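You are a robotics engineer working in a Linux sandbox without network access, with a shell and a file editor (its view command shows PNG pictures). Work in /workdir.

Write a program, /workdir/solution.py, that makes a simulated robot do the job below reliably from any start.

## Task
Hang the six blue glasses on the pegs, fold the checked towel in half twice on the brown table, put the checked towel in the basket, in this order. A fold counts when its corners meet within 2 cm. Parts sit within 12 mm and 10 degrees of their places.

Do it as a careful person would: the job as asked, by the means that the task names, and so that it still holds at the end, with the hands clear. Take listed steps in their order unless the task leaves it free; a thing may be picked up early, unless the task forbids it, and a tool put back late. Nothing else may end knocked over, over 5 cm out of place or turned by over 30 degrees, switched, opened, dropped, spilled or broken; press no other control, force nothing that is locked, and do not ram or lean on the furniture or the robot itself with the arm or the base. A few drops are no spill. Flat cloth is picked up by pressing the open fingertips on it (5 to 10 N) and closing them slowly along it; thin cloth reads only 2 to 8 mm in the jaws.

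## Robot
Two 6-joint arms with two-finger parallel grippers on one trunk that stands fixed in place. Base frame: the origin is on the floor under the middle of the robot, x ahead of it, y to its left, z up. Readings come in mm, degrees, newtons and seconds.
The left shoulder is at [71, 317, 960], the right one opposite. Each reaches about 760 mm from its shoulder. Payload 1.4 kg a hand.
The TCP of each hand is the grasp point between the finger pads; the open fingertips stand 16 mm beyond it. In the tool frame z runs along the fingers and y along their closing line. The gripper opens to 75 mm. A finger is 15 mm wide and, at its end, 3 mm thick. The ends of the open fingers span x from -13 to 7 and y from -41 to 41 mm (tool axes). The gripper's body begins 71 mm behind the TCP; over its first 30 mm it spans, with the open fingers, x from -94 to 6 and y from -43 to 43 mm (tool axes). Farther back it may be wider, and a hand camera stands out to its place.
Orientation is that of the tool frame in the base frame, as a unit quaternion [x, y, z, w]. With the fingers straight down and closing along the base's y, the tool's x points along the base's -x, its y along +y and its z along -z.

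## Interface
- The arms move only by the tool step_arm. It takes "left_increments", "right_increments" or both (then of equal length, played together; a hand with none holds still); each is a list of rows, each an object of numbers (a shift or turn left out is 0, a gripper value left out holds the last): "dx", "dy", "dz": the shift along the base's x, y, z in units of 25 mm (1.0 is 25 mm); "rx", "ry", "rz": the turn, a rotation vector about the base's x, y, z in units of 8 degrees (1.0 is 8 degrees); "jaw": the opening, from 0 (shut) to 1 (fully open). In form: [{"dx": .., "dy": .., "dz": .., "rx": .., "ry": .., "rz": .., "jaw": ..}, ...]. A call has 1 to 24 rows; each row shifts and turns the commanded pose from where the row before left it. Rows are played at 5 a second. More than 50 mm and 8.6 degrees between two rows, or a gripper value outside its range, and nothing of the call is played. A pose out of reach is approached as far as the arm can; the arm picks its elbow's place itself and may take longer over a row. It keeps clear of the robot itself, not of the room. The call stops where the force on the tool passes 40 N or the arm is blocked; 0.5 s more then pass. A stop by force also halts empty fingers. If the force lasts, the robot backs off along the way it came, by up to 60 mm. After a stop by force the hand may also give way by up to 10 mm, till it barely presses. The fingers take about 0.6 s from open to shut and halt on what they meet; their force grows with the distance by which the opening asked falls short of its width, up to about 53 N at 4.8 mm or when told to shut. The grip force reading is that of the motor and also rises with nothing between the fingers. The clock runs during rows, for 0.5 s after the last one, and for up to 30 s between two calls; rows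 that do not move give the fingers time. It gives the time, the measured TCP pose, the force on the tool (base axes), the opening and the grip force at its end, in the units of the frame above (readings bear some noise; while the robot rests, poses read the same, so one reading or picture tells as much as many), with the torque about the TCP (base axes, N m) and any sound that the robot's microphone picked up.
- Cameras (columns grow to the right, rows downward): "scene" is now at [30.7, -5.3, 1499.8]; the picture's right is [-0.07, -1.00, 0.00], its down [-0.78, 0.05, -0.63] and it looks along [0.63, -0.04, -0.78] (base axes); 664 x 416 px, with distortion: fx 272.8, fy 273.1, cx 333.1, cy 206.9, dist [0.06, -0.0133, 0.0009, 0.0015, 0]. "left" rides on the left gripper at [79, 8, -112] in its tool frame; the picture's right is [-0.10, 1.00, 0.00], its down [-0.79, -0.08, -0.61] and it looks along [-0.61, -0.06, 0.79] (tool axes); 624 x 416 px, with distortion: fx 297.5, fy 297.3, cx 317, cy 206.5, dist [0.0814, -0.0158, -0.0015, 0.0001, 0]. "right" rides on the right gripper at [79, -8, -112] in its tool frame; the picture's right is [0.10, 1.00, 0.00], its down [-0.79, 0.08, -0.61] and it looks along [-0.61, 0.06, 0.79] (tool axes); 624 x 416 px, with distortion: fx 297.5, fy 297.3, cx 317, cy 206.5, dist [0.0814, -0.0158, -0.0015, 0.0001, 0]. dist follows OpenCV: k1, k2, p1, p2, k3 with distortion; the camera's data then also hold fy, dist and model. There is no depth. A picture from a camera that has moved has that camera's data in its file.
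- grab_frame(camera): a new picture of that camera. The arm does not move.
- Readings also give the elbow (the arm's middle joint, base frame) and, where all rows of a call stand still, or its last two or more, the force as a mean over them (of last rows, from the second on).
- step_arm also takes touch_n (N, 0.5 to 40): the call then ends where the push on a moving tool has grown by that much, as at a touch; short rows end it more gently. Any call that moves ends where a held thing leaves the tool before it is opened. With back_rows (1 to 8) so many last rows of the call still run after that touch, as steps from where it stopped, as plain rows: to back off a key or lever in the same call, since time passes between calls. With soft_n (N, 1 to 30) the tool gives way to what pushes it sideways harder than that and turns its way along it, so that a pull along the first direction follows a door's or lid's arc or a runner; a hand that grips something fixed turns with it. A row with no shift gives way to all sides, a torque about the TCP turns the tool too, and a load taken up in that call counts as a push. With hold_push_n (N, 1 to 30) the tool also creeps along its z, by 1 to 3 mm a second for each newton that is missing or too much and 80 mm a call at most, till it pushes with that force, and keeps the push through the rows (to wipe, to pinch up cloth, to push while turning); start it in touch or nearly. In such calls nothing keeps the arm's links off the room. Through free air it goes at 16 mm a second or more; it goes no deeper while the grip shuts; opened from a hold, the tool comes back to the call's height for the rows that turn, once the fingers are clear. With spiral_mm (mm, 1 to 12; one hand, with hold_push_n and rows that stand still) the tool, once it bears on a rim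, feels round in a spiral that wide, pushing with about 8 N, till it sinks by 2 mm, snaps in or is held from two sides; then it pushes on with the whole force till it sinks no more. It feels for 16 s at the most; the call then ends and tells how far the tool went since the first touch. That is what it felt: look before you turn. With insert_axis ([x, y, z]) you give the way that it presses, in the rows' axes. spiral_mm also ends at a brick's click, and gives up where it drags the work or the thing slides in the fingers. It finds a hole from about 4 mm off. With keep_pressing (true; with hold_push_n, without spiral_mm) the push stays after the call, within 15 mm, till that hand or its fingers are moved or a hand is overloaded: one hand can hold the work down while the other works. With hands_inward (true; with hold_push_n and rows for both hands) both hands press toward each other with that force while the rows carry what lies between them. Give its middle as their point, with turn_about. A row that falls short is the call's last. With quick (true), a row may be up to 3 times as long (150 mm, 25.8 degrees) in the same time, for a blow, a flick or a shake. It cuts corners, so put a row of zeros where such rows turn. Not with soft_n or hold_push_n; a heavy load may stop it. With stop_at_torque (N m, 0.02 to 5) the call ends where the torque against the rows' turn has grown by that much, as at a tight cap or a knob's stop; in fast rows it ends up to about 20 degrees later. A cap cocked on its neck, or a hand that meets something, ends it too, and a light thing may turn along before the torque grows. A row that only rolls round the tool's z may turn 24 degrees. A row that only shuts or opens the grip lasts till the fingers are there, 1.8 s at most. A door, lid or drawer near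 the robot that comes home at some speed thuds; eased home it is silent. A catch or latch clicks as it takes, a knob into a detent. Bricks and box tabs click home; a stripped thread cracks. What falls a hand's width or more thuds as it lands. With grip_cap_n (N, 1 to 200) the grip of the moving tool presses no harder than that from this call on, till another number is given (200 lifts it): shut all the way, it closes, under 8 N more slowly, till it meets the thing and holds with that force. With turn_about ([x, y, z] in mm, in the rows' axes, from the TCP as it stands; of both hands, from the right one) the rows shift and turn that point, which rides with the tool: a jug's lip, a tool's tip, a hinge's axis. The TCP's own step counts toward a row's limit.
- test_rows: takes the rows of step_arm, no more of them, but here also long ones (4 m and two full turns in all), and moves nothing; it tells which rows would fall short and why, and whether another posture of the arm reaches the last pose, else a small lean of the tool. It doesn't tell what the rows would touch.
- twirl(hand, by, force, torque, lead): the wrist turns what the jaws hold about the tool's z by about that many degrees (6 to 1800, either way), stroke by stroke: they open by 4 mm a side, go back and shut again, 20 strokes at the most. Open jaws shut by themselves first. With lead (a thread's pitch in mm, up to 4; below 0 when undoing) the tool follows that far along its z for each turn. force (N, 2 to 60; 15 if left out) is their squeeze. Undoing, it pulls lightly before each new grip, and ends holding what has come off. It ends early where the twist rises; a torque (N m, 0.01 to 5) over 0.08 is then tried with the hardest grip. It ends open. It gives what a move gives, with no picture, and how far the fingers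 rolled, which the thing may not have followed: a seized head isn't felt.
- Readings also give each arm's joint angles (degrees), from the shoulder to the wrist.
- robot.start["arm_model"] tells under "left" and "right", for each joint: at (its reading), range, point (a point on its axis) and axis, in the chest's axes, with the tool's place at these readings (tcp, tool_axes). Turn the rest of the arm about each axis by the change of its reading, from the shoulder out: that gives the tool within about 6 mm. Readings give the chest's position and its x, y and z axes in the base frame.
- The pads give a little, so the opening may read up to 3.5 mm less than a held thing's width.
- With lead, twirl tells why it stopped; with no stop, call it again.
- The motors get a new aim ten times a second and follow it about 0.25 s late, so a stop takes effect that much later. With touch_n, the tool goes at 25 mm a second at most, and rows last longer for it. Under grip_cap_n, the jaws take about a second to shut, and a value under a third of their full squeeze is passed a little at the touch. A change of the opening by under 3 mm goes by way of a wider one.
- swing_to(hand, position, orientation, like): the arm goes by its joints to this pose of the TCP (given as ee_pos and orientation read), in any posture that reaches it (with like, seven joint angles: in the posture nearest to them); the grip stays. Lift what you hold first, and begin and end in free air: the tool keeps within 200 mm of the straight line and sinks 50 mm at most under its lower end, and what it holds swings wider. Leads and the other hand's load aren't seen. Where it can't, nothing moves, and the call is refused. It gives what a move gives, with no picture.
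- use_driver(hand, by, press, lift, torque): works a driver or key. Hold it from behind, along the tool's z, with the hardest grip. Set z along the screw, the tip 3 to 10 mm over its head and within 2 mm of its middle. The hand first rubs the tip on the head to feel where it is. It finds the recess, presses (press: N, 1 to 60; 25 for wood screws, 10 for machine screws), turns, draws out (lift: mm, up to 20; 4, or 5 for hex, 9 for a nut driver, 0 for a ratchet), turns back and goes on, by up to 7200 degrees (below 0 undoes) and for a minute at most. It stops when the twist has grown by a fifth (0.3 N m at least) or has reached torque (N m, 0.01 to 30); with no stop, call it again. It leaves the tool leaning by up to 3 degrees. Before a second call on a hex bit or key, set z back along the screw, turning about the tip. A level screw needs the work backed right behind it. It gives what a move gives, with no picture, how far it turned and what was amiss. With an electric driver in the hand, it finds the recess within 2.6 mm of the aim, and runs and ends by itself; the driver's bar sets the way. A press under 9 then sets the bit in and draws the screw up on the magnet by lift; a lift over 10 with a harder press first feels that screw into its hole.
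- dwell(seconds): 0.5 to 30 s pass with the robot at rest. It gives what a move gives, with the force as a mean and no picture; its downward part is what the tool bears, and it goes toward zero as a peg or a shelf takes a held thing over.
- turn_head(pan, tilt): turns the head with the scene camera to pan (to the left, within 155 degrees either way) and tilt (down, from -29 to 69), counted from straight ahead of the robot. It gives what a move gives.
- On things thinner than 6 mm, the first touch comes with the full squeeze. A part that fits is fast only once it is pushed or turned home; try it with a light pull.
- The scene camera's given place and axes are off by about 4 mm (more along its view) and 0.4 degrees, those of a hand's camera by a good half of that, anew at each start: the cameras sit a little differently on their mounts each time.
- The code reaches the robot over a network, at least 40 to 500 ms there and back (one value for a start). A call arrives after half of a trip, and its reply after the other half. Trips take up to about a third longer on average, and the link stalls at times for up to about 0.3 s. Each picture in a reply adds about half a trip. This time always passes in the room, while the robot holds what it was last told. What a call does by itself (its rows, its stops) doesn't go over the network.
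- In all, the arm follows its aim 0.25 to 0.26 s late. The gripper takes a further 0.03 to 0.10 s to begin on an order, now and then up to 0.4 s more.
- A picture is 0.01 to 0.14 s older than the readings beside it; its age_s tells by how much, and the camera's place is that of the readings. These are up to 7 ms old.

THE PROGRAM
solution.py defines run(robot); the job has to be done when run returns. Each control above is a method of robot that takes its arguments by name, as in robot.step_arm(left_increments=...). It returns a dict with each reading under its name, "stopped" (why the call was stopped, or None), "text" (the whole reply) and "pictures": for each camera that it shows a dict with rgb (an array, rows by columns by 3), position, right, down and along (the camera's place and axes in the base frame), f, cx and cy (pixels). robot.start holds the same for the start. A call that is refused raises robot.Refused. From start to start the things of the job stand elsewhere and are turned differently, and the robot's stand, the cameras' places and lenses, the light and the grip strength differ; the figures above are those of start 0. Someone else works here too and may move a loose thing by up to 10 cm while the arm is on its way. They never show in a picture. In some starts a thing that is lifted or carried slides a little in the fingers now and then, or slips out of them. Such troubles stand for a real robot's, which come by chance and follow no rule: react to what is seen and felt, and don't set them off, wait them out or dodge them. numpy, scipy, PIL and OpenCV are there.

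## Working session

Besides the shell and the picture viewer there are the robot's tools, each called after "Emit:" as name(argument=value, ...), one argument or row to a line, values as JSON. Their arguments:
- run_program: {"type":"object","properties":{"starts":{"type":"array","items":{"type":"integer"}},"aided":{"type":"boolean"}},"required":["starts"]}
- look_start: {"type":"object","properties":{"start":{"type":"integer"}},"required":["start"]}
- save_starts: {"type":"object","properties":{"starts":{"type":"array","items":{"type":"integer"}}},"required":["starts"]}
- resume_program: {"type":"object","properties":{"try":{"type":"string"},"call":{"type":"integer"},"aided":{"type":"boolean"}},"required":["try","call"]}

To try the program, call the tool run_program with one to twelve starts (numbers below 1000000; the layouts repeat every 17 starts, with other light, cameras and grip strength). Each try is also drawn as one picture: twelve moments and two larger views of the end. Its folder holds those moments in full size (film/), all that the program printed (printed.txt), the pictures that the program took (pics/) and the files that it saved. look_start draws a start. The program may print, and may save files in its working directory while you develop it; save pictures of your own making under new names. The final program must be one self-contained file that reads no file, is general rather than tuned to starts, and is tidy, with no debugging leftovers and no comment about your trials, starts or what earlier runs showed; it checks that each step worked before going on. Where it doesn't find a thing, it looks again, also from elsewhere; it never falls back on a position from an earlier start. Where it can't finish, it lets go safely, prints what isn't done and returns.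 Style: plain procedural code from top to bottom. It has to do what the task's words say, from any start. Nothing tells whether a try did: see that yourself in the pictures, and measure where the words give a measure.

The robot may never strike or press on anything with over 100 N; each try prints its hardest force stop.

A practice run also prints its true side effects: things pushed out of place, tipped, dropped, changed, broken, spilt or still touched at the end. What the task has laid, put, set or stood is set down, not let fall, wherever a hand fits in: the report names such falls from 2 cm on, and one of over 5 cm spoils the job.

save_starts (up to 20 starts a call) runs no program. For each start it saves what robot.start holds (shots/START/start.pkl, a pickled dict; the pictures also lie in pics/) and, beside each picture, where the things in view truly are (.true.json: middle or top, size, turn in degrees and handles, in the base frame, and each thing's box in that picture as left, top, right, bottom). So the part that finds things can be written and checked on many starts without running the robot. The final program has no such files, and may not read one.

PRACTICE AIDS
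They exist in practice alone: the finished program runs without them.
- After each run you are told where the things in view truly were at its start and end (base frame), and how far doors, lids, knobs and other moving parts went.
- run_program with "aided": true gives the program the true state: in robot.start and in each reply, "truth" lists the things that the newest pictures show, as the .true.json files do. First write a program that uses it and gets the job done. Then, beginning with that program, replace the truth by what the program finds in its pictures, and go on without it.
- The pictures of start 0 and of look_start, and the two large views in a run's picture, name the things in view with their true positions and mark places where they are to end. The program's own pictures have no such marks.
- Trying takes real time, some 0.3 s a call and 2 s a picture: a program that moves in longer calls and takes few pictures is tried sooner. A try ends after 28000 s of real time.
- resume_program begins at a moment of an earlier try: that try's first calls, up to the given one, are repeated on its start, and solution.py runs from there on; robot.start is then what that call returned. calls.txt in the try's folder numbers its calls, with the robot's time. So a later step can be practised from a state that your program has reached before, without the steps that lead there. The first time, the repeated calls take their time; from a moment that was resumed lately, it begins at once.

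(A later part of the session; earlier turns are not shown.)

```bash
cd /workdir; ls; ls dev dev/parts; wc -l dev/parts/*.py dev/e7.py; ls runs | tail -20
```

```text
dev
pics
runs
shots
solution.py
start0
dev:
an1.py
an2.py
base.py
build.py
cl.py
col.py
col2.py
e1.py
e2.py
e3.py
e4.py
e4_.py
e5.py
e6.py
e7.py
f10.png
f3.png
f4.png
f5.png
fit1.pkl
fit1.py
fit2.py
fit3.py
fit4.py
fit5.py
gr.py
m1.png
m2.png
mont.py
off.py
ov.py
parts
poses.pkl
reach.py
show.py
show2.py
show3.py
show4.py
sil.py
simbot.py
t_c.py
t_cal.py
t_cal2.py
t_cal3.py
t_e7.py
t_f.py
t_gl.py
t_lane.py
t_lane2.py
t_lane3.py
t_play.py
t_play2.py
t_r.py
t_sp.py
t_top.py
t_tw.py
t_x.py
t_y.py

dev/parts:
p1_arm.py
p2_cam.py
p3_glass.py
p4_towel_see.py
p5_towel_hold.py
z_dbg.py
  341 dev/parts/p1_arm.py
  304 dev/parts/p2_cam.py
  310 dev/parts/p3_glass.py
  166 dev/parts/p4_towel_see.py
  355 dev/parts/p5_towel_hold.py
   52 dev/parts/z_dbg.py
  153 dev/e7.py
 1681 total
009_start22
009_start25
009_start26
009_start27
009_start37
009_start38
009_start39
009_start44
010_start51
010_start52
010_start54
010_start55
010_start56
010_start59
010_start60
010_start61
010_start62
010_start63
010_start66
010_start67
```

```bash
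cd /workdir/dev; cat parts/p5_towel_hold.py
```

```text
# ---------------------------------------------------------------- taking hold of the towel

PRESS = 7.0                                     # newtons on the fingertips while they pinch
FINGER_MIDDLE = np.array([-6.0, 0.0, 0.0])      # middle of the fingers' ends, from the fingertips


def see_towel():
    """The towel in a new picture of the scene camera, with the hands out of the way."""
    park()
    view = look("scene")
    choose_site(view)
    return towel_map(view, on_site(150), 345, 1.5)


def finger_room(pose, opening):
    """The gap between a hand and the hung glasses, the basket's wall or the table."""
    posts = [(*foot[:2], 28, PLATE + 95) for foot in pegs(bot.stands[-1])]
    posts += [(x, y, 3, z) for x, y, z in rim(bot.basket, BASKET, TABLE + BASKET[2])]
    return hand_gap(pose, opening, posts)


def finger_pose(point, z, R):
    return at(point, z) - R @ FINGER_MIDDLE * (1, 1, 0), R


def can_pinch(hand, point, R, opening):
    pose = finger_pose(point, TABLE, R)
    return (reaches(hand, pose) and reaches(hand, (pose[0] - 90 * R[:, 2], R))
            and finger_room(pose, opening) > 0)


def pinch_ways(hand, point, inward, opening):
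    """Ways to pinch at point, as (cost, axes); the jaws should close along inward."""
    ways, middle = [], point + inward * opening / 2
    for yaw, tilts in itertools.product(range(-90, 91, 15), (range(0, 31, 5), (40, 45, 50))):
        azimuth = bearing(hand, point) + yaw
        for tilt in tilts:
            if can_pinch(hand, middle, tool(azimuth, tilt), opening):
                askew = wrap(azimuth + 90 - heading(inward), 180)
                ways.append(((askew / 50) ** 2 + tilt / 50 + (yaw / 100) ** 2, tool(azimuth, tilt)))
                break
    return sorted(ways, key=lambda way: way[0])


def level_axes(hand, point, closing, opening):
    """The most upright axes that pinch at point with the jaws closing along this line."""
    nearest = bearing(hand, point) + wrap(heading(closing) - 90 - bearing(hand, point), 180)
    for tilt, azimuth in itertools.product(sorted(range(-30, 46, 5), key=abs), (nearest, nearest + 180)):
        if can_pinch(hand, point, tool(azimuth, tilt), opening):
            return tool(azimuth, tilt)
    raise Miss("there is no room to pinch the towel there")


def move_through(*stages, **options):
    travel({hand: [stage[hand] for stage in stages] for hand in stages[0]}, **options)


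def lifted(poses, by):
    return {hand: raised(pose, by) for hand, pose in poses.items()}


def aims(hands):
    return {hand: bot.arm[hand].aim for hand in hands}


def hover_over(poses, opening, half=130):
    """Bring the open hands over their poses on the table, and look."""
    routes = {}
    for hand, (p, R) in poses.items():
        over = (p - 90 * R[:, 2], R)
        high = leaned(hand, at(over[0], 890), R) if bot.arm[hand].aim[0][2] > 880 else over
        routes[hand] = [high, over]
    travel(routes, step=44, jaws={hand: opening for hand in poses}, rest=2)
    return {hand: towel_map(look(hand), p[:2], half, 1.0) for hand, (p, R) in poses.items()}


def slide_jaws(shifts, opening, press, rows=8):
    """Open or close the fingers while the hands shift along the table."""
    shares = np.r_[np.arange(1, rows + 1) / rows, 1]
    poses = aims(shifts)
    follow({hand: [(p + at(shifts[hand], 0) * share, R) for share in shares] for hand, (p, R) in poses.items()},
           jaws={hand: np.clip(width(hand) + (opening - width(hand)) * shares, 0, FULL_JAW) for hand in shifts},
           push={hand: -UP * press for hand in shifts})


def pinch(poses, shifts=None, press=PRESS):
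    """Press the open fingertips on the cloth and close them slowly. Gives the hands that hold it."""
    move_through(lifted(poses, 45), lifted(poses, 16), step=20, rest=2)
    settle(poses, within=3.5, tries=1)
    move_through(poses, step=6)
    follow({hand: [pose] * 3 for hand, pose in poses.items()}, push={hand: -UP * press for hand in poses})
    for hand in poses: bot.spy and look(hand)  #DBG
    if shifts:
        slide_jaws(shifts, 0, press)
    else:
        set_jaws({hand: 0 for hand in poses}, rows=8)
    for hand in poses: bot.spy and look(hand)  #DBG
    follow({hand: [raised(pose, by) for by in (0, 0, 3, 8, 16, 24, 24)] for hand, pose in aims(poses).items()})
    dbg("PINCH", {hand: width(hand) for hand in poses})  #DBG
    return [hand for hand in poses if holds(hand)]


def holds(hand):
    return 0.5 < width(hand) < 25


def withdraw(hands):
    """Take the open fingers up off the cloth."""
    move_through(lifted(aims(hands), 30), step=12)
    travel({hand: [leaned(hand, *raised(pose, 60))] for hand, pose in aims(hands).items()}, step=30)


def let_go(hands, opening=50):
    set_jaws({hand: opening for hand in hands}, rows=6)
    withdraw(hands)


def abreast(out, height, span, hands=HANDS):
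    """Poses of the hands side by side, span apart, over the site."""
    return {hand: leaned(hand, at(on_site(out, span / 2 if hand == "left" else -span / 2), TABLE + height),
                         tool(bot.site.yaw, 0)) for hand in hands}


# ---------------------------------------------------------------- spreading the towel

RUN_UP = 75.0   # how far a towel is dragged while it is laid out, which rolls out tucked hems


def near_corners(towel):
    """The ends of the long hem toward the robot, if the towel lies open across the site."""
    frame = frame_of(towel)
    dbg("frame", frame.long, frame.short, "area", frame.area, "filled", frame.filled, heading(frame.across))  #DBG
    if frame.area < 0.88 or frame.long < LONG - 15 or frame.across[0] < 0.9:
        return None
    corners = {hand: corner_near(towel, frame.middle + (side * frame.along * frame.long - frame.across * frame.short) / 2,
                                 frame.across - side * frame.along) for hand, side in zip(HANDS, (1, -1))}
    dbg("near corners", corners)  #DBG
    if all(corner is not None for corner in corners.values()) and abs(dist(*corners.values()) - LONG) < 13:
        return corners
    return None


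def holds_to_try(towel):
    """Places on the outline to take hold of, each with how likely it is a true corner."""
    line, frame = outline(towel)[0], frame_of(towel)
    found = []
    for tip in tips(towel):
        square = np.exp(-((tip.angle - 90) / (30 if tip.angle < 90 else 16)) ** 2)
        found.append(SimpleNamespace(at=tip.at, inward=tip.inward, angle=tip.angle,
                                     corner=(0.25 + 0.75 * square) * np.exp(-(tip.blunt / 10) ** 2)))
    for angle in heading(frame.along) + np.array([45, 135, 225, 315, 0, 90, 180, 270]):
        point = line[(line @ toward(angle)).argmax()]
        if all(dist(point, hold.at) > 45 for hold in found):
            found.append(SimpleNamespace(at=point, inward=-toward(angle), angle=180.0, corner=0.0))
    return found


def pair_merit(left, right, frame):
    """How well lifting by two places may open the towel; the ends of a long hem are best."""
    gap = left.at - right.at
    span, askew = np.linalg.norm(gap), abs(wrap(heading(gap) - 90))
    if span < 190 or askew > 115:
        return -10.0
    hem = max(np.exp(-((span - LONG + 10) / 30) ** 2), 0.6 * np.exp(-((span - SHORT + 8) / 22) ** 2))
    merit = (left.corner + right.corner + hem * (0.3 + left.corner * right.corner) + min(span, LONG) / 500
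             - 0.9 * (span > LONG + 25) - 0.3 * (askew / 90) ** 2)
    if frame.area > 0.74 and frame.long > LONG - 45:
        merit += 3 * (abs(gap @ frame.along) > 0.72 * frame.long and abs(gap @ frame.across) < 0.33 * frame.short)
    return merit + 0.1 * bot.dice.normal()


def lift_stages(poses):
    """Stages that take both hands from the table to hang side by side, or None if they would meet."""
    a, b = (poses[hand][0] for hand in HANDS)
    span, angle = max(dist(a, b) - 10, 175), heading(a - b)
    start, end = (a + b) / 2, at(on_site(20 - bot.site.spare), TABLE + LONG + 15)
    for rises in ((0.12, 0.35, 0.6, 0.8, 1), (0.07, 0.1, 0.2, 0.5, 1)):
        stages = []
        for share, rise in zip((0, 0.25, 0.5, 0.75, 1), rises):
            middle = start + (end - start) * (share, share, rise)
            half = at(toward(angle + wrap(bot.site.yaw + 90 - angle) * share), 0) * span / 2
            stages.append({hand: leaned(hand, middle + side * half, blend(poses[hand], (end, tool(bot.site.yaw, 0)), share)[1])
                           for hand, side in zip(HANDS, (1, -1))})
        if all(clearance(stage) > 13 and all(reaches(hand, pose) and finger_room(pose, 0) > 3
                                             for hand, pose in stage.items()) for stage in stages):
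            return stages
    return None


def pair_axes(places, ways):
    """The cheapest axes for both hands with which the arms keep clear of each other, or None."""
    pairs = sorted(itertools.product(*ways), key=lambda two: two[0][0] + two[1][0])
    clear = 0
    for (_, Ra), (_, Rb) in pairs[:120]:
        poses = {hand: finger_pose(place.at + place.inward * 22, TABLE, R)
                 for hand, place, R in zip(HANDS, places, (Ra, Rb))}
        if clearance(poses) > 20 and clearance({hand: (p - 90 * R[:, 2], R) for hand, (p, R) in poses.items()}) > 20:
            if lift_stages(poses):
                return Ra, Rb
            clear += 1
            if clear == 6:
                break
    return None


def choose_pair(towel, opening):
    """Two places to lift the towel by, with the tool's axes for each hand; none if no pair will do."""
    places, frame, ways = holds_to_try(towel), frame_of(towel), {}
    pairs = sorted(((pair_merit(places[a], places[b], frame), a, b)
                    for a, b in itertools.permutations(range(len(places)), 2)), reverse=True)
    dbg("places", [(p.at.round().tolist(), round(p.angle), round(float(p.corner), 2)) for p in places])  #DBG
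    for merit, a, b in pairs[:14]:
        for hand, i in zip(HANDS, (a, b)):
            if (hand, i) not in ways:
                ways[hand, i] = pinch_ways(hand, places[i].at, places[i].inward, opening)[:14]
        axes = merit > -5 and pair_axes((places[a], places[b]), (ways["left", a], ways["right", b]))
        if axes:
            dbg("pair", merit, [pair[0] for pair in pairs].index(merit))  #DBG
            return {"left": (places[a], axes[0]), "right": (places[b], axes[1])}
    return {}


def choose_one(towel, opening):
    """One place to lift the towel by, with a hand and its axes."""
    for place in sorted(holds_to_try(towel), key=lambda place: 0.5 * bot.dice.normal() - place.corner):
        for hand in HANDS if place.at[1] > 0 else HANDS[::-1]:
            for _, R in pinch_ways(hand, place.at, place.inward, opening):
                return {hand: (place, R)}
    raise Trouble("the towel is out of reach")


def pinch_middle(towel, point, inward, closing, opening, inset):
    """Where to put the fingers so that they bear on the cloth as near the tip at point as can be."""
    cloth = towel.mask | (towel.unknown & ((towel.grid - point) @ inward > 25))
    depth = (ndi.distance_transform_edt(cloth) - ndi.distance_transform_edt(~cloth)) * towel.cell
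    offsets = towel.grid - point
    near = (np.linalg.norm(offsets, axis=2) < 40) & (depth > 1.5) & towel.mask
    if not near.any():
        raise Miss("the towel is not where it was")
    outness = -offsets @ inward - 0.4 * np.abs(offsets @ [inward[1], -inward[0]])
    tip = towel.grid[near][outness[near].argmax()]
    middles = plan_grid(tip, 70, 2.0).reshape(-1, 2)
    cost = np.linalg.norm(middles - tip - inward * 10, axis=1)
    for side in (-1, 1):
        fingers = middles + side * closing * (opening / 2 + 2)
        cells = (fingers - towel.grid[0, 0]) / towel.cell
        cost += 3 * np.maximum(inset - ndi.map_coordinates(depth, cells.T, order=1, mode="nearest"), 0)
        cost += 3 * np.maximum(bot.edge + 18 - fingers[:, 0], 0)
    dbg("tip", tip, "moved", tip - point, "middle", middles[cost.argmin()] - tip, "cost", cost.min())  #DBG
    return middles[cost.argmin()], tip


def take_hold(chosen, opening, inset):
    """Pinch the chosen places, after a look from close by. Gives the hands that hold the towel."""
    holding = []
    for attempt in range(2):
        poses = {hand: finger_pose(place.at + place.inward * 22, TABLE, R)
                 for hand, (place, R) in chosen.items() if hand not in holding}
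        for hand, towel in hover_over(poses, opening).items():
            place, R = chosen[hand]
            middle, place.at = pinch_middle(towel, place.at, place.inward, unit(R[:2, 1]), opening, inset)
            poses[hand] = finger_pose(middle, TABLE, R)
            dbg("TRY", hand, "opening", opening, "inset", inset, "askew", wrap(heading(R[:, 1]) - heading(place.inward), 180), "tilt", np.degrees(np.arccos(-R[2, 2])), "angle", place.angle)  #DBG
        holding += pinch(poses)
        if len(holding) == len(chosen):
            break
        opening, inset = opening + 15, inset + 6
        set_jaws({hand: opening for hand in chosen if hand not in holding})
    return holding


def stretch(span):
    """Part the hands till the towel between them is taut. Gives their span."""
    while span < 440 and all(holds(hand) for hand in HANDS):
        reached = dist(where("left")[0], where("right")[0])
        dbg("stretch", span, reached)  #DBG
        if reached < span - 12:
            return reached - 8
        span += 35
        move_through(abreast(20 - bot.site.spare, LONG + 15, span), step=10, rest=2)
    return SHORT


def lay_out(span, hands=HANDS):
    """Lay the hanging towel out over the site, away from the robot, and let it go."""
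    length = SHORT if span > SHORT - 15 else LONG
    far = min(length - 18, 650 - bot.site.hem[0])
    run_up = bot.site.spare + (RUN_UP if span else 0)
    move_through(abreast(-run_up, length + 15, span, hands), step=25)
    span = min(span, LONG - 45)
    move_through(abreast((far - run_up) / 2, length / 2 + 10, span, hands), abreast(far - 70, 65, span, hands),
                 abreast(far, 12, span, hands), step=22, rest=1)
    let_go(hands)


def lay_out_by_one(hand):
    other = HANDS[hand == "left"]
    set_jaws({other: 50})
    park([other])
    p, R = bot.arm[hand].aim
    go(hand, leaned(hand, at(p, max(p[2], 900)), R), abreast(20 - bot.site.spare, LONG + 60, 0)[hand], step=28)
    lay_out(0, [hand])


def recover():
    """After a miss: lay down what a hand still holds, and clear the table."""
    for hand in HANDS:
        try:
            if holds(hand) and where(hand)[0][2] > TABLE + 60:
                lay_out_by_one(hand)
        except Miss:
            pass
    try:
        set_jaws({hand: 50 for hand in HANDS}, rows=5)
        withdraw([hand for hand in HANDS if where(hand)[0][2] < 860] or HANDS)
    except Miss:
        pass
    park()


def spread_once(towel, by_one):
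    opening, inset = 42, -3
    chosen = (not by_one and choose_pair(towel, opening)) or choose_one(towel, opening)
    holding = take_hold(chosen, opening, inset)
    stages = len(holding) == 2 and lift_stages(aims(HANDS))
    if stages:
        move_through(*stages, step=28, rest=2)
        span = stretch(dist(*(pose[0] for pose in stages[-1].values())))
        bot.spy and look("scene")  #DBG
        lay_out(span)
    elif holding:
        lay_out_by_one(holding[0])
    else:
        recover()


def spread_towel(rounds=14):
    """Lift the towel and lay it out till it lies open. Gives the ends of its near hem."""
    areas = []
    for _ in range(rounds):
        try:
            towel = see_towel()
            corners = near_corners(towel)
            if corners:
                return corners
            areas.append(frame_of(towel).area)
            stuck = len(areas) > 2 and max(areas[-3:]) < min(0.74, areas[-3] + 0.05)
            areas = [] if stuck else areas
            spread_once(towel, stuck)
        except Miss as miss:
            dbg("MISS", miss)  #DBG
            recover()
    raise Trouble("the towel does not lie open")
```

```bash
cd /workdir/dev; cat parts/p1_arm.py
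```

```text
"""Hang six glasses on their pegs, spread and fold the towel twice, lay it in the basket.

Lengths are in mm and angles in degrees, in the robot's base frame.
A pose is a pair (place of the fingertips, rotation matrix of the tool).
"""
import itertools
from types import SimpleNamespace

import cv2
import numpy as np
from scipy import ndimage as ndi
from scipy.optimize import minimize
from scipy.spatial.transform import Rotation

HANDS = ("left", "right")
TABLE = 750.0
UP = np.array([0.0, 0.0, 1.0])
TIP = np.array([5.0, 0.0, 16.0])                            # fingertips in the tool frame
CAMERA = np.array([80.0, 0.0, -135.0])                      # a hand's camera, from the fingertips
FULL_JAW = 75.0
POSTURE = np.array([0.0, 30.0, 88.0, 38.0, 90.0, 0.0])      # usual joint angles at work
FRICTION = np.array([0.22, 1.0, 1.0, 0.98, 0.76, 0.85])     # how far each joint trails its aim
DROOP = np.array([0.0, -0.1, 0.2, 0.15, 0.1, 0.05])         # where it rests without friction
STIFFNESS = np.array([80.0, 80.0, 80.0, 10.0, 10.0, 10.0])  # N m per radian

bot = SimpleNamespace()


class Trouble(Exception):
    """A step cannot be finished."""


class Miss(Exception):
    """One attempt at a step went wrong; another may work."""


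# ---------------------------------------------------------------- geometry

def unit(v):
    return np.asarray(v, float) / (np.linalg.norm(v) + 1e-12)


def dist(a, b):
    return float(np.linalg.norm(np.asarray(a, float) - b))


def at(xy, z):
    return np.array([xy[0], xy[1], z], float)


def heading(v):
    return float(np.degrees(np.arctan2(v[1], v[0])))


def toward(angle):
    return np.array([np.cos(np.radians(angle)), np.sin(np.radians(angle))])


def wrap(angle, period=360.0):
    return (angle + period / 2) % period - period / 2


def turn(vector):
    """Rotation matrix of a rotation vector given in degrees."""
    return cv2.Rodrigues(np.radians(np.asarray(vector, float)))[0]


def turn_between(a, b):
    """Rotation vector, in degrees, that takes the axes a to the axes b."""
    return np.degrees(Rotation.from_matrix(b @ a.T).as_rotvec())


def tool(azimuth, tilt, roll=0.0):
    """Fingers that lean from straight down by tilt, toward azimuth."""
    return turn([0, 0, azimuth]) @ turn([0, 180 - tilt, 0]) @ turn([0, 0, roll])


# ---------------------------------------------------------------- kinematics

def read_arm_model(start, hand):
    model = start["arm_model"][hand]
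    chest, axes = np.array(start["chest position"]), np.array(start["chest axes"]).T
    used = [i for i, (low, high) in enumerate(model["range"]) if high > low]
    tool_axes = Rotation.from_matrix(axes @ np.array(model["tool_axes"]).T).as_matrix()
    return SimpleNamespace(
        used=used, zero=np.array(model["at"])[used], range=np.array(model["range"])[used].T,
        points=np.array(model["point"])[used] @ axes.T + chest,
        axes=np.array([unit(axes @ model["axis"][i]) for i in used]),
        tip=axes @ model["tcp"] + chest + tool_axes @ TIP, tool=tool_axes,
        side=np.zeros(6),       # which way each joint last turned, from -1 to 1
        errors=np.zeros(24))    # offset, gain and play of the joints, error of the camera's mount


def chain(hand, q):
    """Pose at the joint angles q, and a point and the axis of each joint."""
    arm = bot.arm[hand]
    R, shift, points, axes = np.eye(3), np.zeros(3), [], []
    for point, axis, angle in zip(arm.points, arm.axes, q - arm.zero):
        points.append(R @ point + shift)
        axes.append(R @ axis)
        step = turn(axis * angle)
        shift, R = shift + R @ (point - step @ point), R @ step
    return R @ arm.tip + shift, R @ arm.tool, np.array(points), np.array(axes)


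def forward(hand, q):
    """Pose at the joint angles q, and the joints' Jacobian (per radian)."""
    tip, R, points, axes = chain(hand, q)
    return tip, R, np.c_[np.cross(axes, tip - points), axes].T


def arm_balls(hand, q):
    """Centres and radii of balls that cover an arm, its gripper's body and its camera."""
    tip, R, points, _ = chain(hand, q)
    spine = [*points[1:5], tip - 135 * R[:, 2]]
    balls = [(a + (b - a) * s, 52) for a, b in zip(spine, spine[1:]) for s in np.linspace(0, 1, 6)]
    balls += [(tip + R @ offset, radius) for offset, radius in (
        ((-40, 25, -105), 42), ((-40, -25, -105), 42), ((-5, 0, -50), 28),
        ((40, 0, -150), 22), (CAMERA, 26))]
    return np.array([np.r_[centre, radius] for centre, radius in balls])


def true_joints(q, side, errors):
    """The angles at which the joints truly stand when they read q."""
    return q + errors[:6] + errors[6:12] * (q - POSTURE) / 50 - errors[12:18] * side


def read_joints(angles, side, errors):
    """What the joints read when they truly stand at these angles."""
    return POSTURE + (angles - true_joints(POSTURE, side, errors)) / (1 + errors[6:12] / 50)


def bearing(hand, p):
    return heading(np.asarray(p)[:2] - bot.arm[hand].points[0, :2])


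def inverse(hand, pose, q=None, margin=4.0):
    """True joint angles for a pose, and by how much they fall short of it."""
    arm = bot.arm[hand]
    if q is None:
        q = np.r_[bearing(hand, pose[0]) * arm.axes[0, 2], POSTURE[1:]]
    low, high = true_joints(arm.range + [[margin], [-margin]], 0, arm.errors)
    low[2] = 24.0
    weight = np.array([1, 1, 1, 150, 150, 150.0])
    for _ in range(40):
        p, R, J = forward(hand, q)
        miss = weight * np.r_[pose[0] - p, np.radians(turn_between(R, pose[1]))]
        if np.linalg.norm(miss) < 0.1:
            break
        J = J * weight[:, None]
        step = np.degrees(np.linalg.solve(J.T @ J + 50 * np.eye(6), J.T @ miss))
        stuck = ((q <= low) & (step < 0)) | ((q >= high) & (step > 0))
        if stuck.any():
            J[:, stuck] = 0
            step = np.degrees(np.linalg.solve(J.T @ J + 50 * np.eye(6), J.T @ miss))
        if np.abs(step).max() < 0.005:
            break
        q = np.clip(q + step * min(1.0, 20 / np.abs(step).max()), low, high)
    return q, float(np.linalg.norm(miss))


def reaches(hand, pose, margin=6.0):
    camera = pose[0] + pose[1] @ CAMERA
    return dist(camera[:2], bot.arm[hand].points[0, :2]) > 104 and inverse(hand, pose, margin=margin)[1] < 1


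def leaned(hand, p, R):
    """The pose at p with the axes R, leaned outward or inward no more than the arm needs."""
    across = np.cross(at(toward(bearing(hand, p)), 0), UP)
    poses = [(np.asarray(p, float), turn(across * lean) @ R) for lean in
             [*range(0, 80, 5), -8, -16, -24, -32]]
    return next((pose for pose in poses if reaches(hand, pose)), poses[9])


def clearance(poses):
    """The gap between the two arms at these poses."""
    a, b = (arm_balls(hand, inverse(hand, poses[hand])[0]) for hand in HANDS)
    return (np.linalg.norm(a[:, None, :3] - b[:, :3], axis=2) - a[:, 3:] - b[:, 3]).min()


def joints(hand):
    return np.array(bot.now[hand + "_joint angles"], float)[bot.arm[hand].used]


def angles(hand):
    return true_joints(joints(hand), bot.arm[hand].side, bot.arm[hand].errors)


def where(hand):
    """The true pose of a hand."""
    return forward(hand, angles(hand))[:2]


def width(hand):
    return bot.now[hand + "_width"]


# ---------------------------------------------------------------- motion

def connect(robot):
    bot.robot, bot.now = robot, robot.start
    bot.arm = {hand: read_arm_model(robot.start, hand) for hand in HANDS}
    bot.head_error = np.zeros(6)
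    bot.balance = {}
    for hand in HANDS:
        restart_aim(hand, joints(hand), False)


def restart_aim(hand, sent, unsure):
    """Take the place where a hand stands as its aim; sent is what its motors were last told."""
    arm = bot.arm[hand]
    arm.sent, arm.unsure, arm.goal = sent, unsure, angles(hand)
    arm.aim, arm.push = where(hand), np.zeros(3)


def send(targets, jaws=None, **options):
    """Play joint targets, one a row, as the shifts and turns that step_arm takes."""
    count = max(len(qs) for qs in targets.values())
    for first in range(0, count, 24):
        rows = {}
        for hand, qs in targets.items():
            arm = bot.arm[hand]
            poses = [forward(hand, q)[:2] for q in [arm.sent] + qs[first:first + 24]]
            arm.sent = qs[first:first + 24][-1]
            rows[hand + "_increments"] = []
            for i, ((p0, R0), (p1, R1)) in enumerate(zip(poses, poses[1:])):
                change = np.r_[(p1 - R1 @ TIP - p0 + R0 @ TIP) / 25, turn_between(R0, R1) / 8]
                row = dict(zip(("dx", "dy", "dz", "rx", "ry", "rz"), change.tolist()))
                if jaws and hand in jaws:
                    row["jaw"] = float(np.broadcast_to(jaws[hand], count)[first + i]) / FULL_JAW
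                rows[hand + "_increments"].append(row)
        bot.now = bot.robot.step_arm(**rows, **options)
        dbg_call(targets)  #DBG
        if bot.now["stopped"] or "out of reach" in bot.now["text"]:
            for hand in targets:
                restart_aim(hand, joints(hand), True)
            raise Miss(bot.now["stopped"] or "an arm fell short of its pose")


def spring(hand, q, force):
    """How far the aim of the soft joints must lie beyond q to press with this force."""
    return np.degrees(forward(hand, q)[2][:3].T @ force / 1000 / STIFFNESS)


def fit_rows(targets, jaws):
    """Put rows between those that shift or turn more than a row may."""
    count = len(next(iter(targets.values())))
    parts = np.ones(count, int)
    for hand, qs in targets.items():
        poses = [forward(hand, q)[:2] for q in [bot.arm[hand].sent] + qs]
        for i, ((p0, R0), (p1, R1)) in enumerate(zip(poses, poses[1:])):
            size = max(dist(p0, p1) / 45, np.linalg.norm(turn_between(R0, R1)) / 8.2)
            parts[i] = max(parts[i], int(size) + 1)
    for hand, qs in targets.items():
        before = [bot.arm[hand].sent] + qs
        targets[hand] = [a + (b - a) * (k + 1) / n
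                         for a, b, n in zip(before, qs, parts) for k in range(n)]
    return targets, {hand: np.repeat(np.broadcast_to(jaw, count), parts)
                     for hand, jaw in (jaws or {}).items()}


def follow(paths, jaws=None, push=None, **options):
    """Lead the hands along lists of poses, with the joints' friction made up for."""
    targets = {}
    for hand, path in paths.items():
        arm = bot.arm[hand]
        force = np.zeros(3) if push is None else np.asarray(push[hand], float)
        targets[hand] = []
        for i, pose in enumerate(path):
            q, short = inverse(hand, pose, arm.goal)
            if short > 5: dbg("SHORT", hand, pose[0], short, q)  #DBG
            arm.side = np.clip(arm.side + (q - arm.goal) / 0.3, -1, 1)
            share = min(1.0, (i + 1) / min(3, len(path)))
            sent = (read_joints(q, arm.side, arm.errors) + FRICTION * arm.side - DROOP
                    + spring(hand, q, arm.push + (force - arm.push) * share))
            targets[hand].append(np.clip(sent, arm.range[0] + 2.5, arm.range[1] - 2.5))
            arm.goal = q
        arm.aim, arm.push = path[-1], force
    send(*fit_rows(targets, jaws), **options)


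def blend(a, b, share):
    return a[0] + (b[0] - a[0]) * share, turn(turn_between(a[1], b[1]) * share) @ a[1]


def travel(routes, step=35.0, jaws=None, rest=0, **options):
    """Move the hands together in straight legs through poses; step is the mm a row."""
    paths = {hand: [] for hand in routes}
    for leg in range(len(next(iter(routes.values())))):
        ends = {hand: (paths[hand][-1] if leg else bot.arm[hand].aim, route[leg])
                for hand, route in routes.items()}
        count = int(max(max(dist(a[0], b[0]) / step,
                            np.linalg.norm(turn_between(a[1], b[1])) / 6.5)
                        for a, b in ends.values())) + 1
        for hand, (a, b) in ends.items():
            paths[hand] += [blend(a, b, (i + 1) / count) for i in range(count)]
    follow({hand: path + path[-1:] * rest for hand, path in paths.items()}, jaws, **options)


def go(hand, *route, jaw=None, **options):
    travel({hand: route}, jaws=None if jaw is None else {hand: jaw}, **options)


def raised(pose, by):
    return pose[0] + UP * by, pose[1]


def settle(hands, within=2.5, tries=2):
    """Nudge the joints that keep the hands off their aim."""
    for _ in range(tries):
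        targets = {}
        for hand in hands:
            arm = bot.arm[hand]
            p, R, J = forward(hand, angles(hand))
            if dist(p, arm.aim[0]) < within and np.linalg.norm(turn_between(R, arm.aim[1])) < within:
                continue
            miss, held = arm.goal - angles(hand), arm.sent + DROOP - joints(hand)
            onward = miss * arm.side > 0.5 * np.abs(miss)
            effect = np.radians(np.abs(miss)) * np.maximum(np.linalg.norm(J[:3], axis=0), 80)
            off = effect > np.where(onward, 0.8, 1.4)
            arm.side = np.where(off, np.sign(miss), arm.side)
            lead = np.where(onward, held, 0.8 * FRICTION * arm.side)
            sent = read_joints(arm.goal, arm.side, arm.errors) + lead - DROOP
            targets[hand] = [np.where(off, sent, arm.sent)] * 3
        if not targets:
            return
        send(*fit_rows(targets, None))


def set_jaws(jaws, rows=3):
    """Move the fingers evenly to these openings while the arms keep their aim and push."""
    steps = {hand: np.r_[np.clip(np.linspace(width(hand), jaw, rows + 1)[1:], 0, FULL_JAW), jaw]
             for hand, jaw in jaws.items()}
    # Rows that stand quite still would each wait for the fingers, so the wrist rolls a little.
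    rolls = [np.r_[0, 0, 0, 0, 0, 0.3 * ((rows - row) % 2 if row < rows else 0)] for row in range(1, rows + 2)]
    send({hand: [bot.arm[hand].sent + roll for roll in rolls] for hand in jaws}, steps)


def lag(hand):
    """How far a hand stands from its aim."""
    return where(hand)[0] - bot.arm[hand].aim[0]
```

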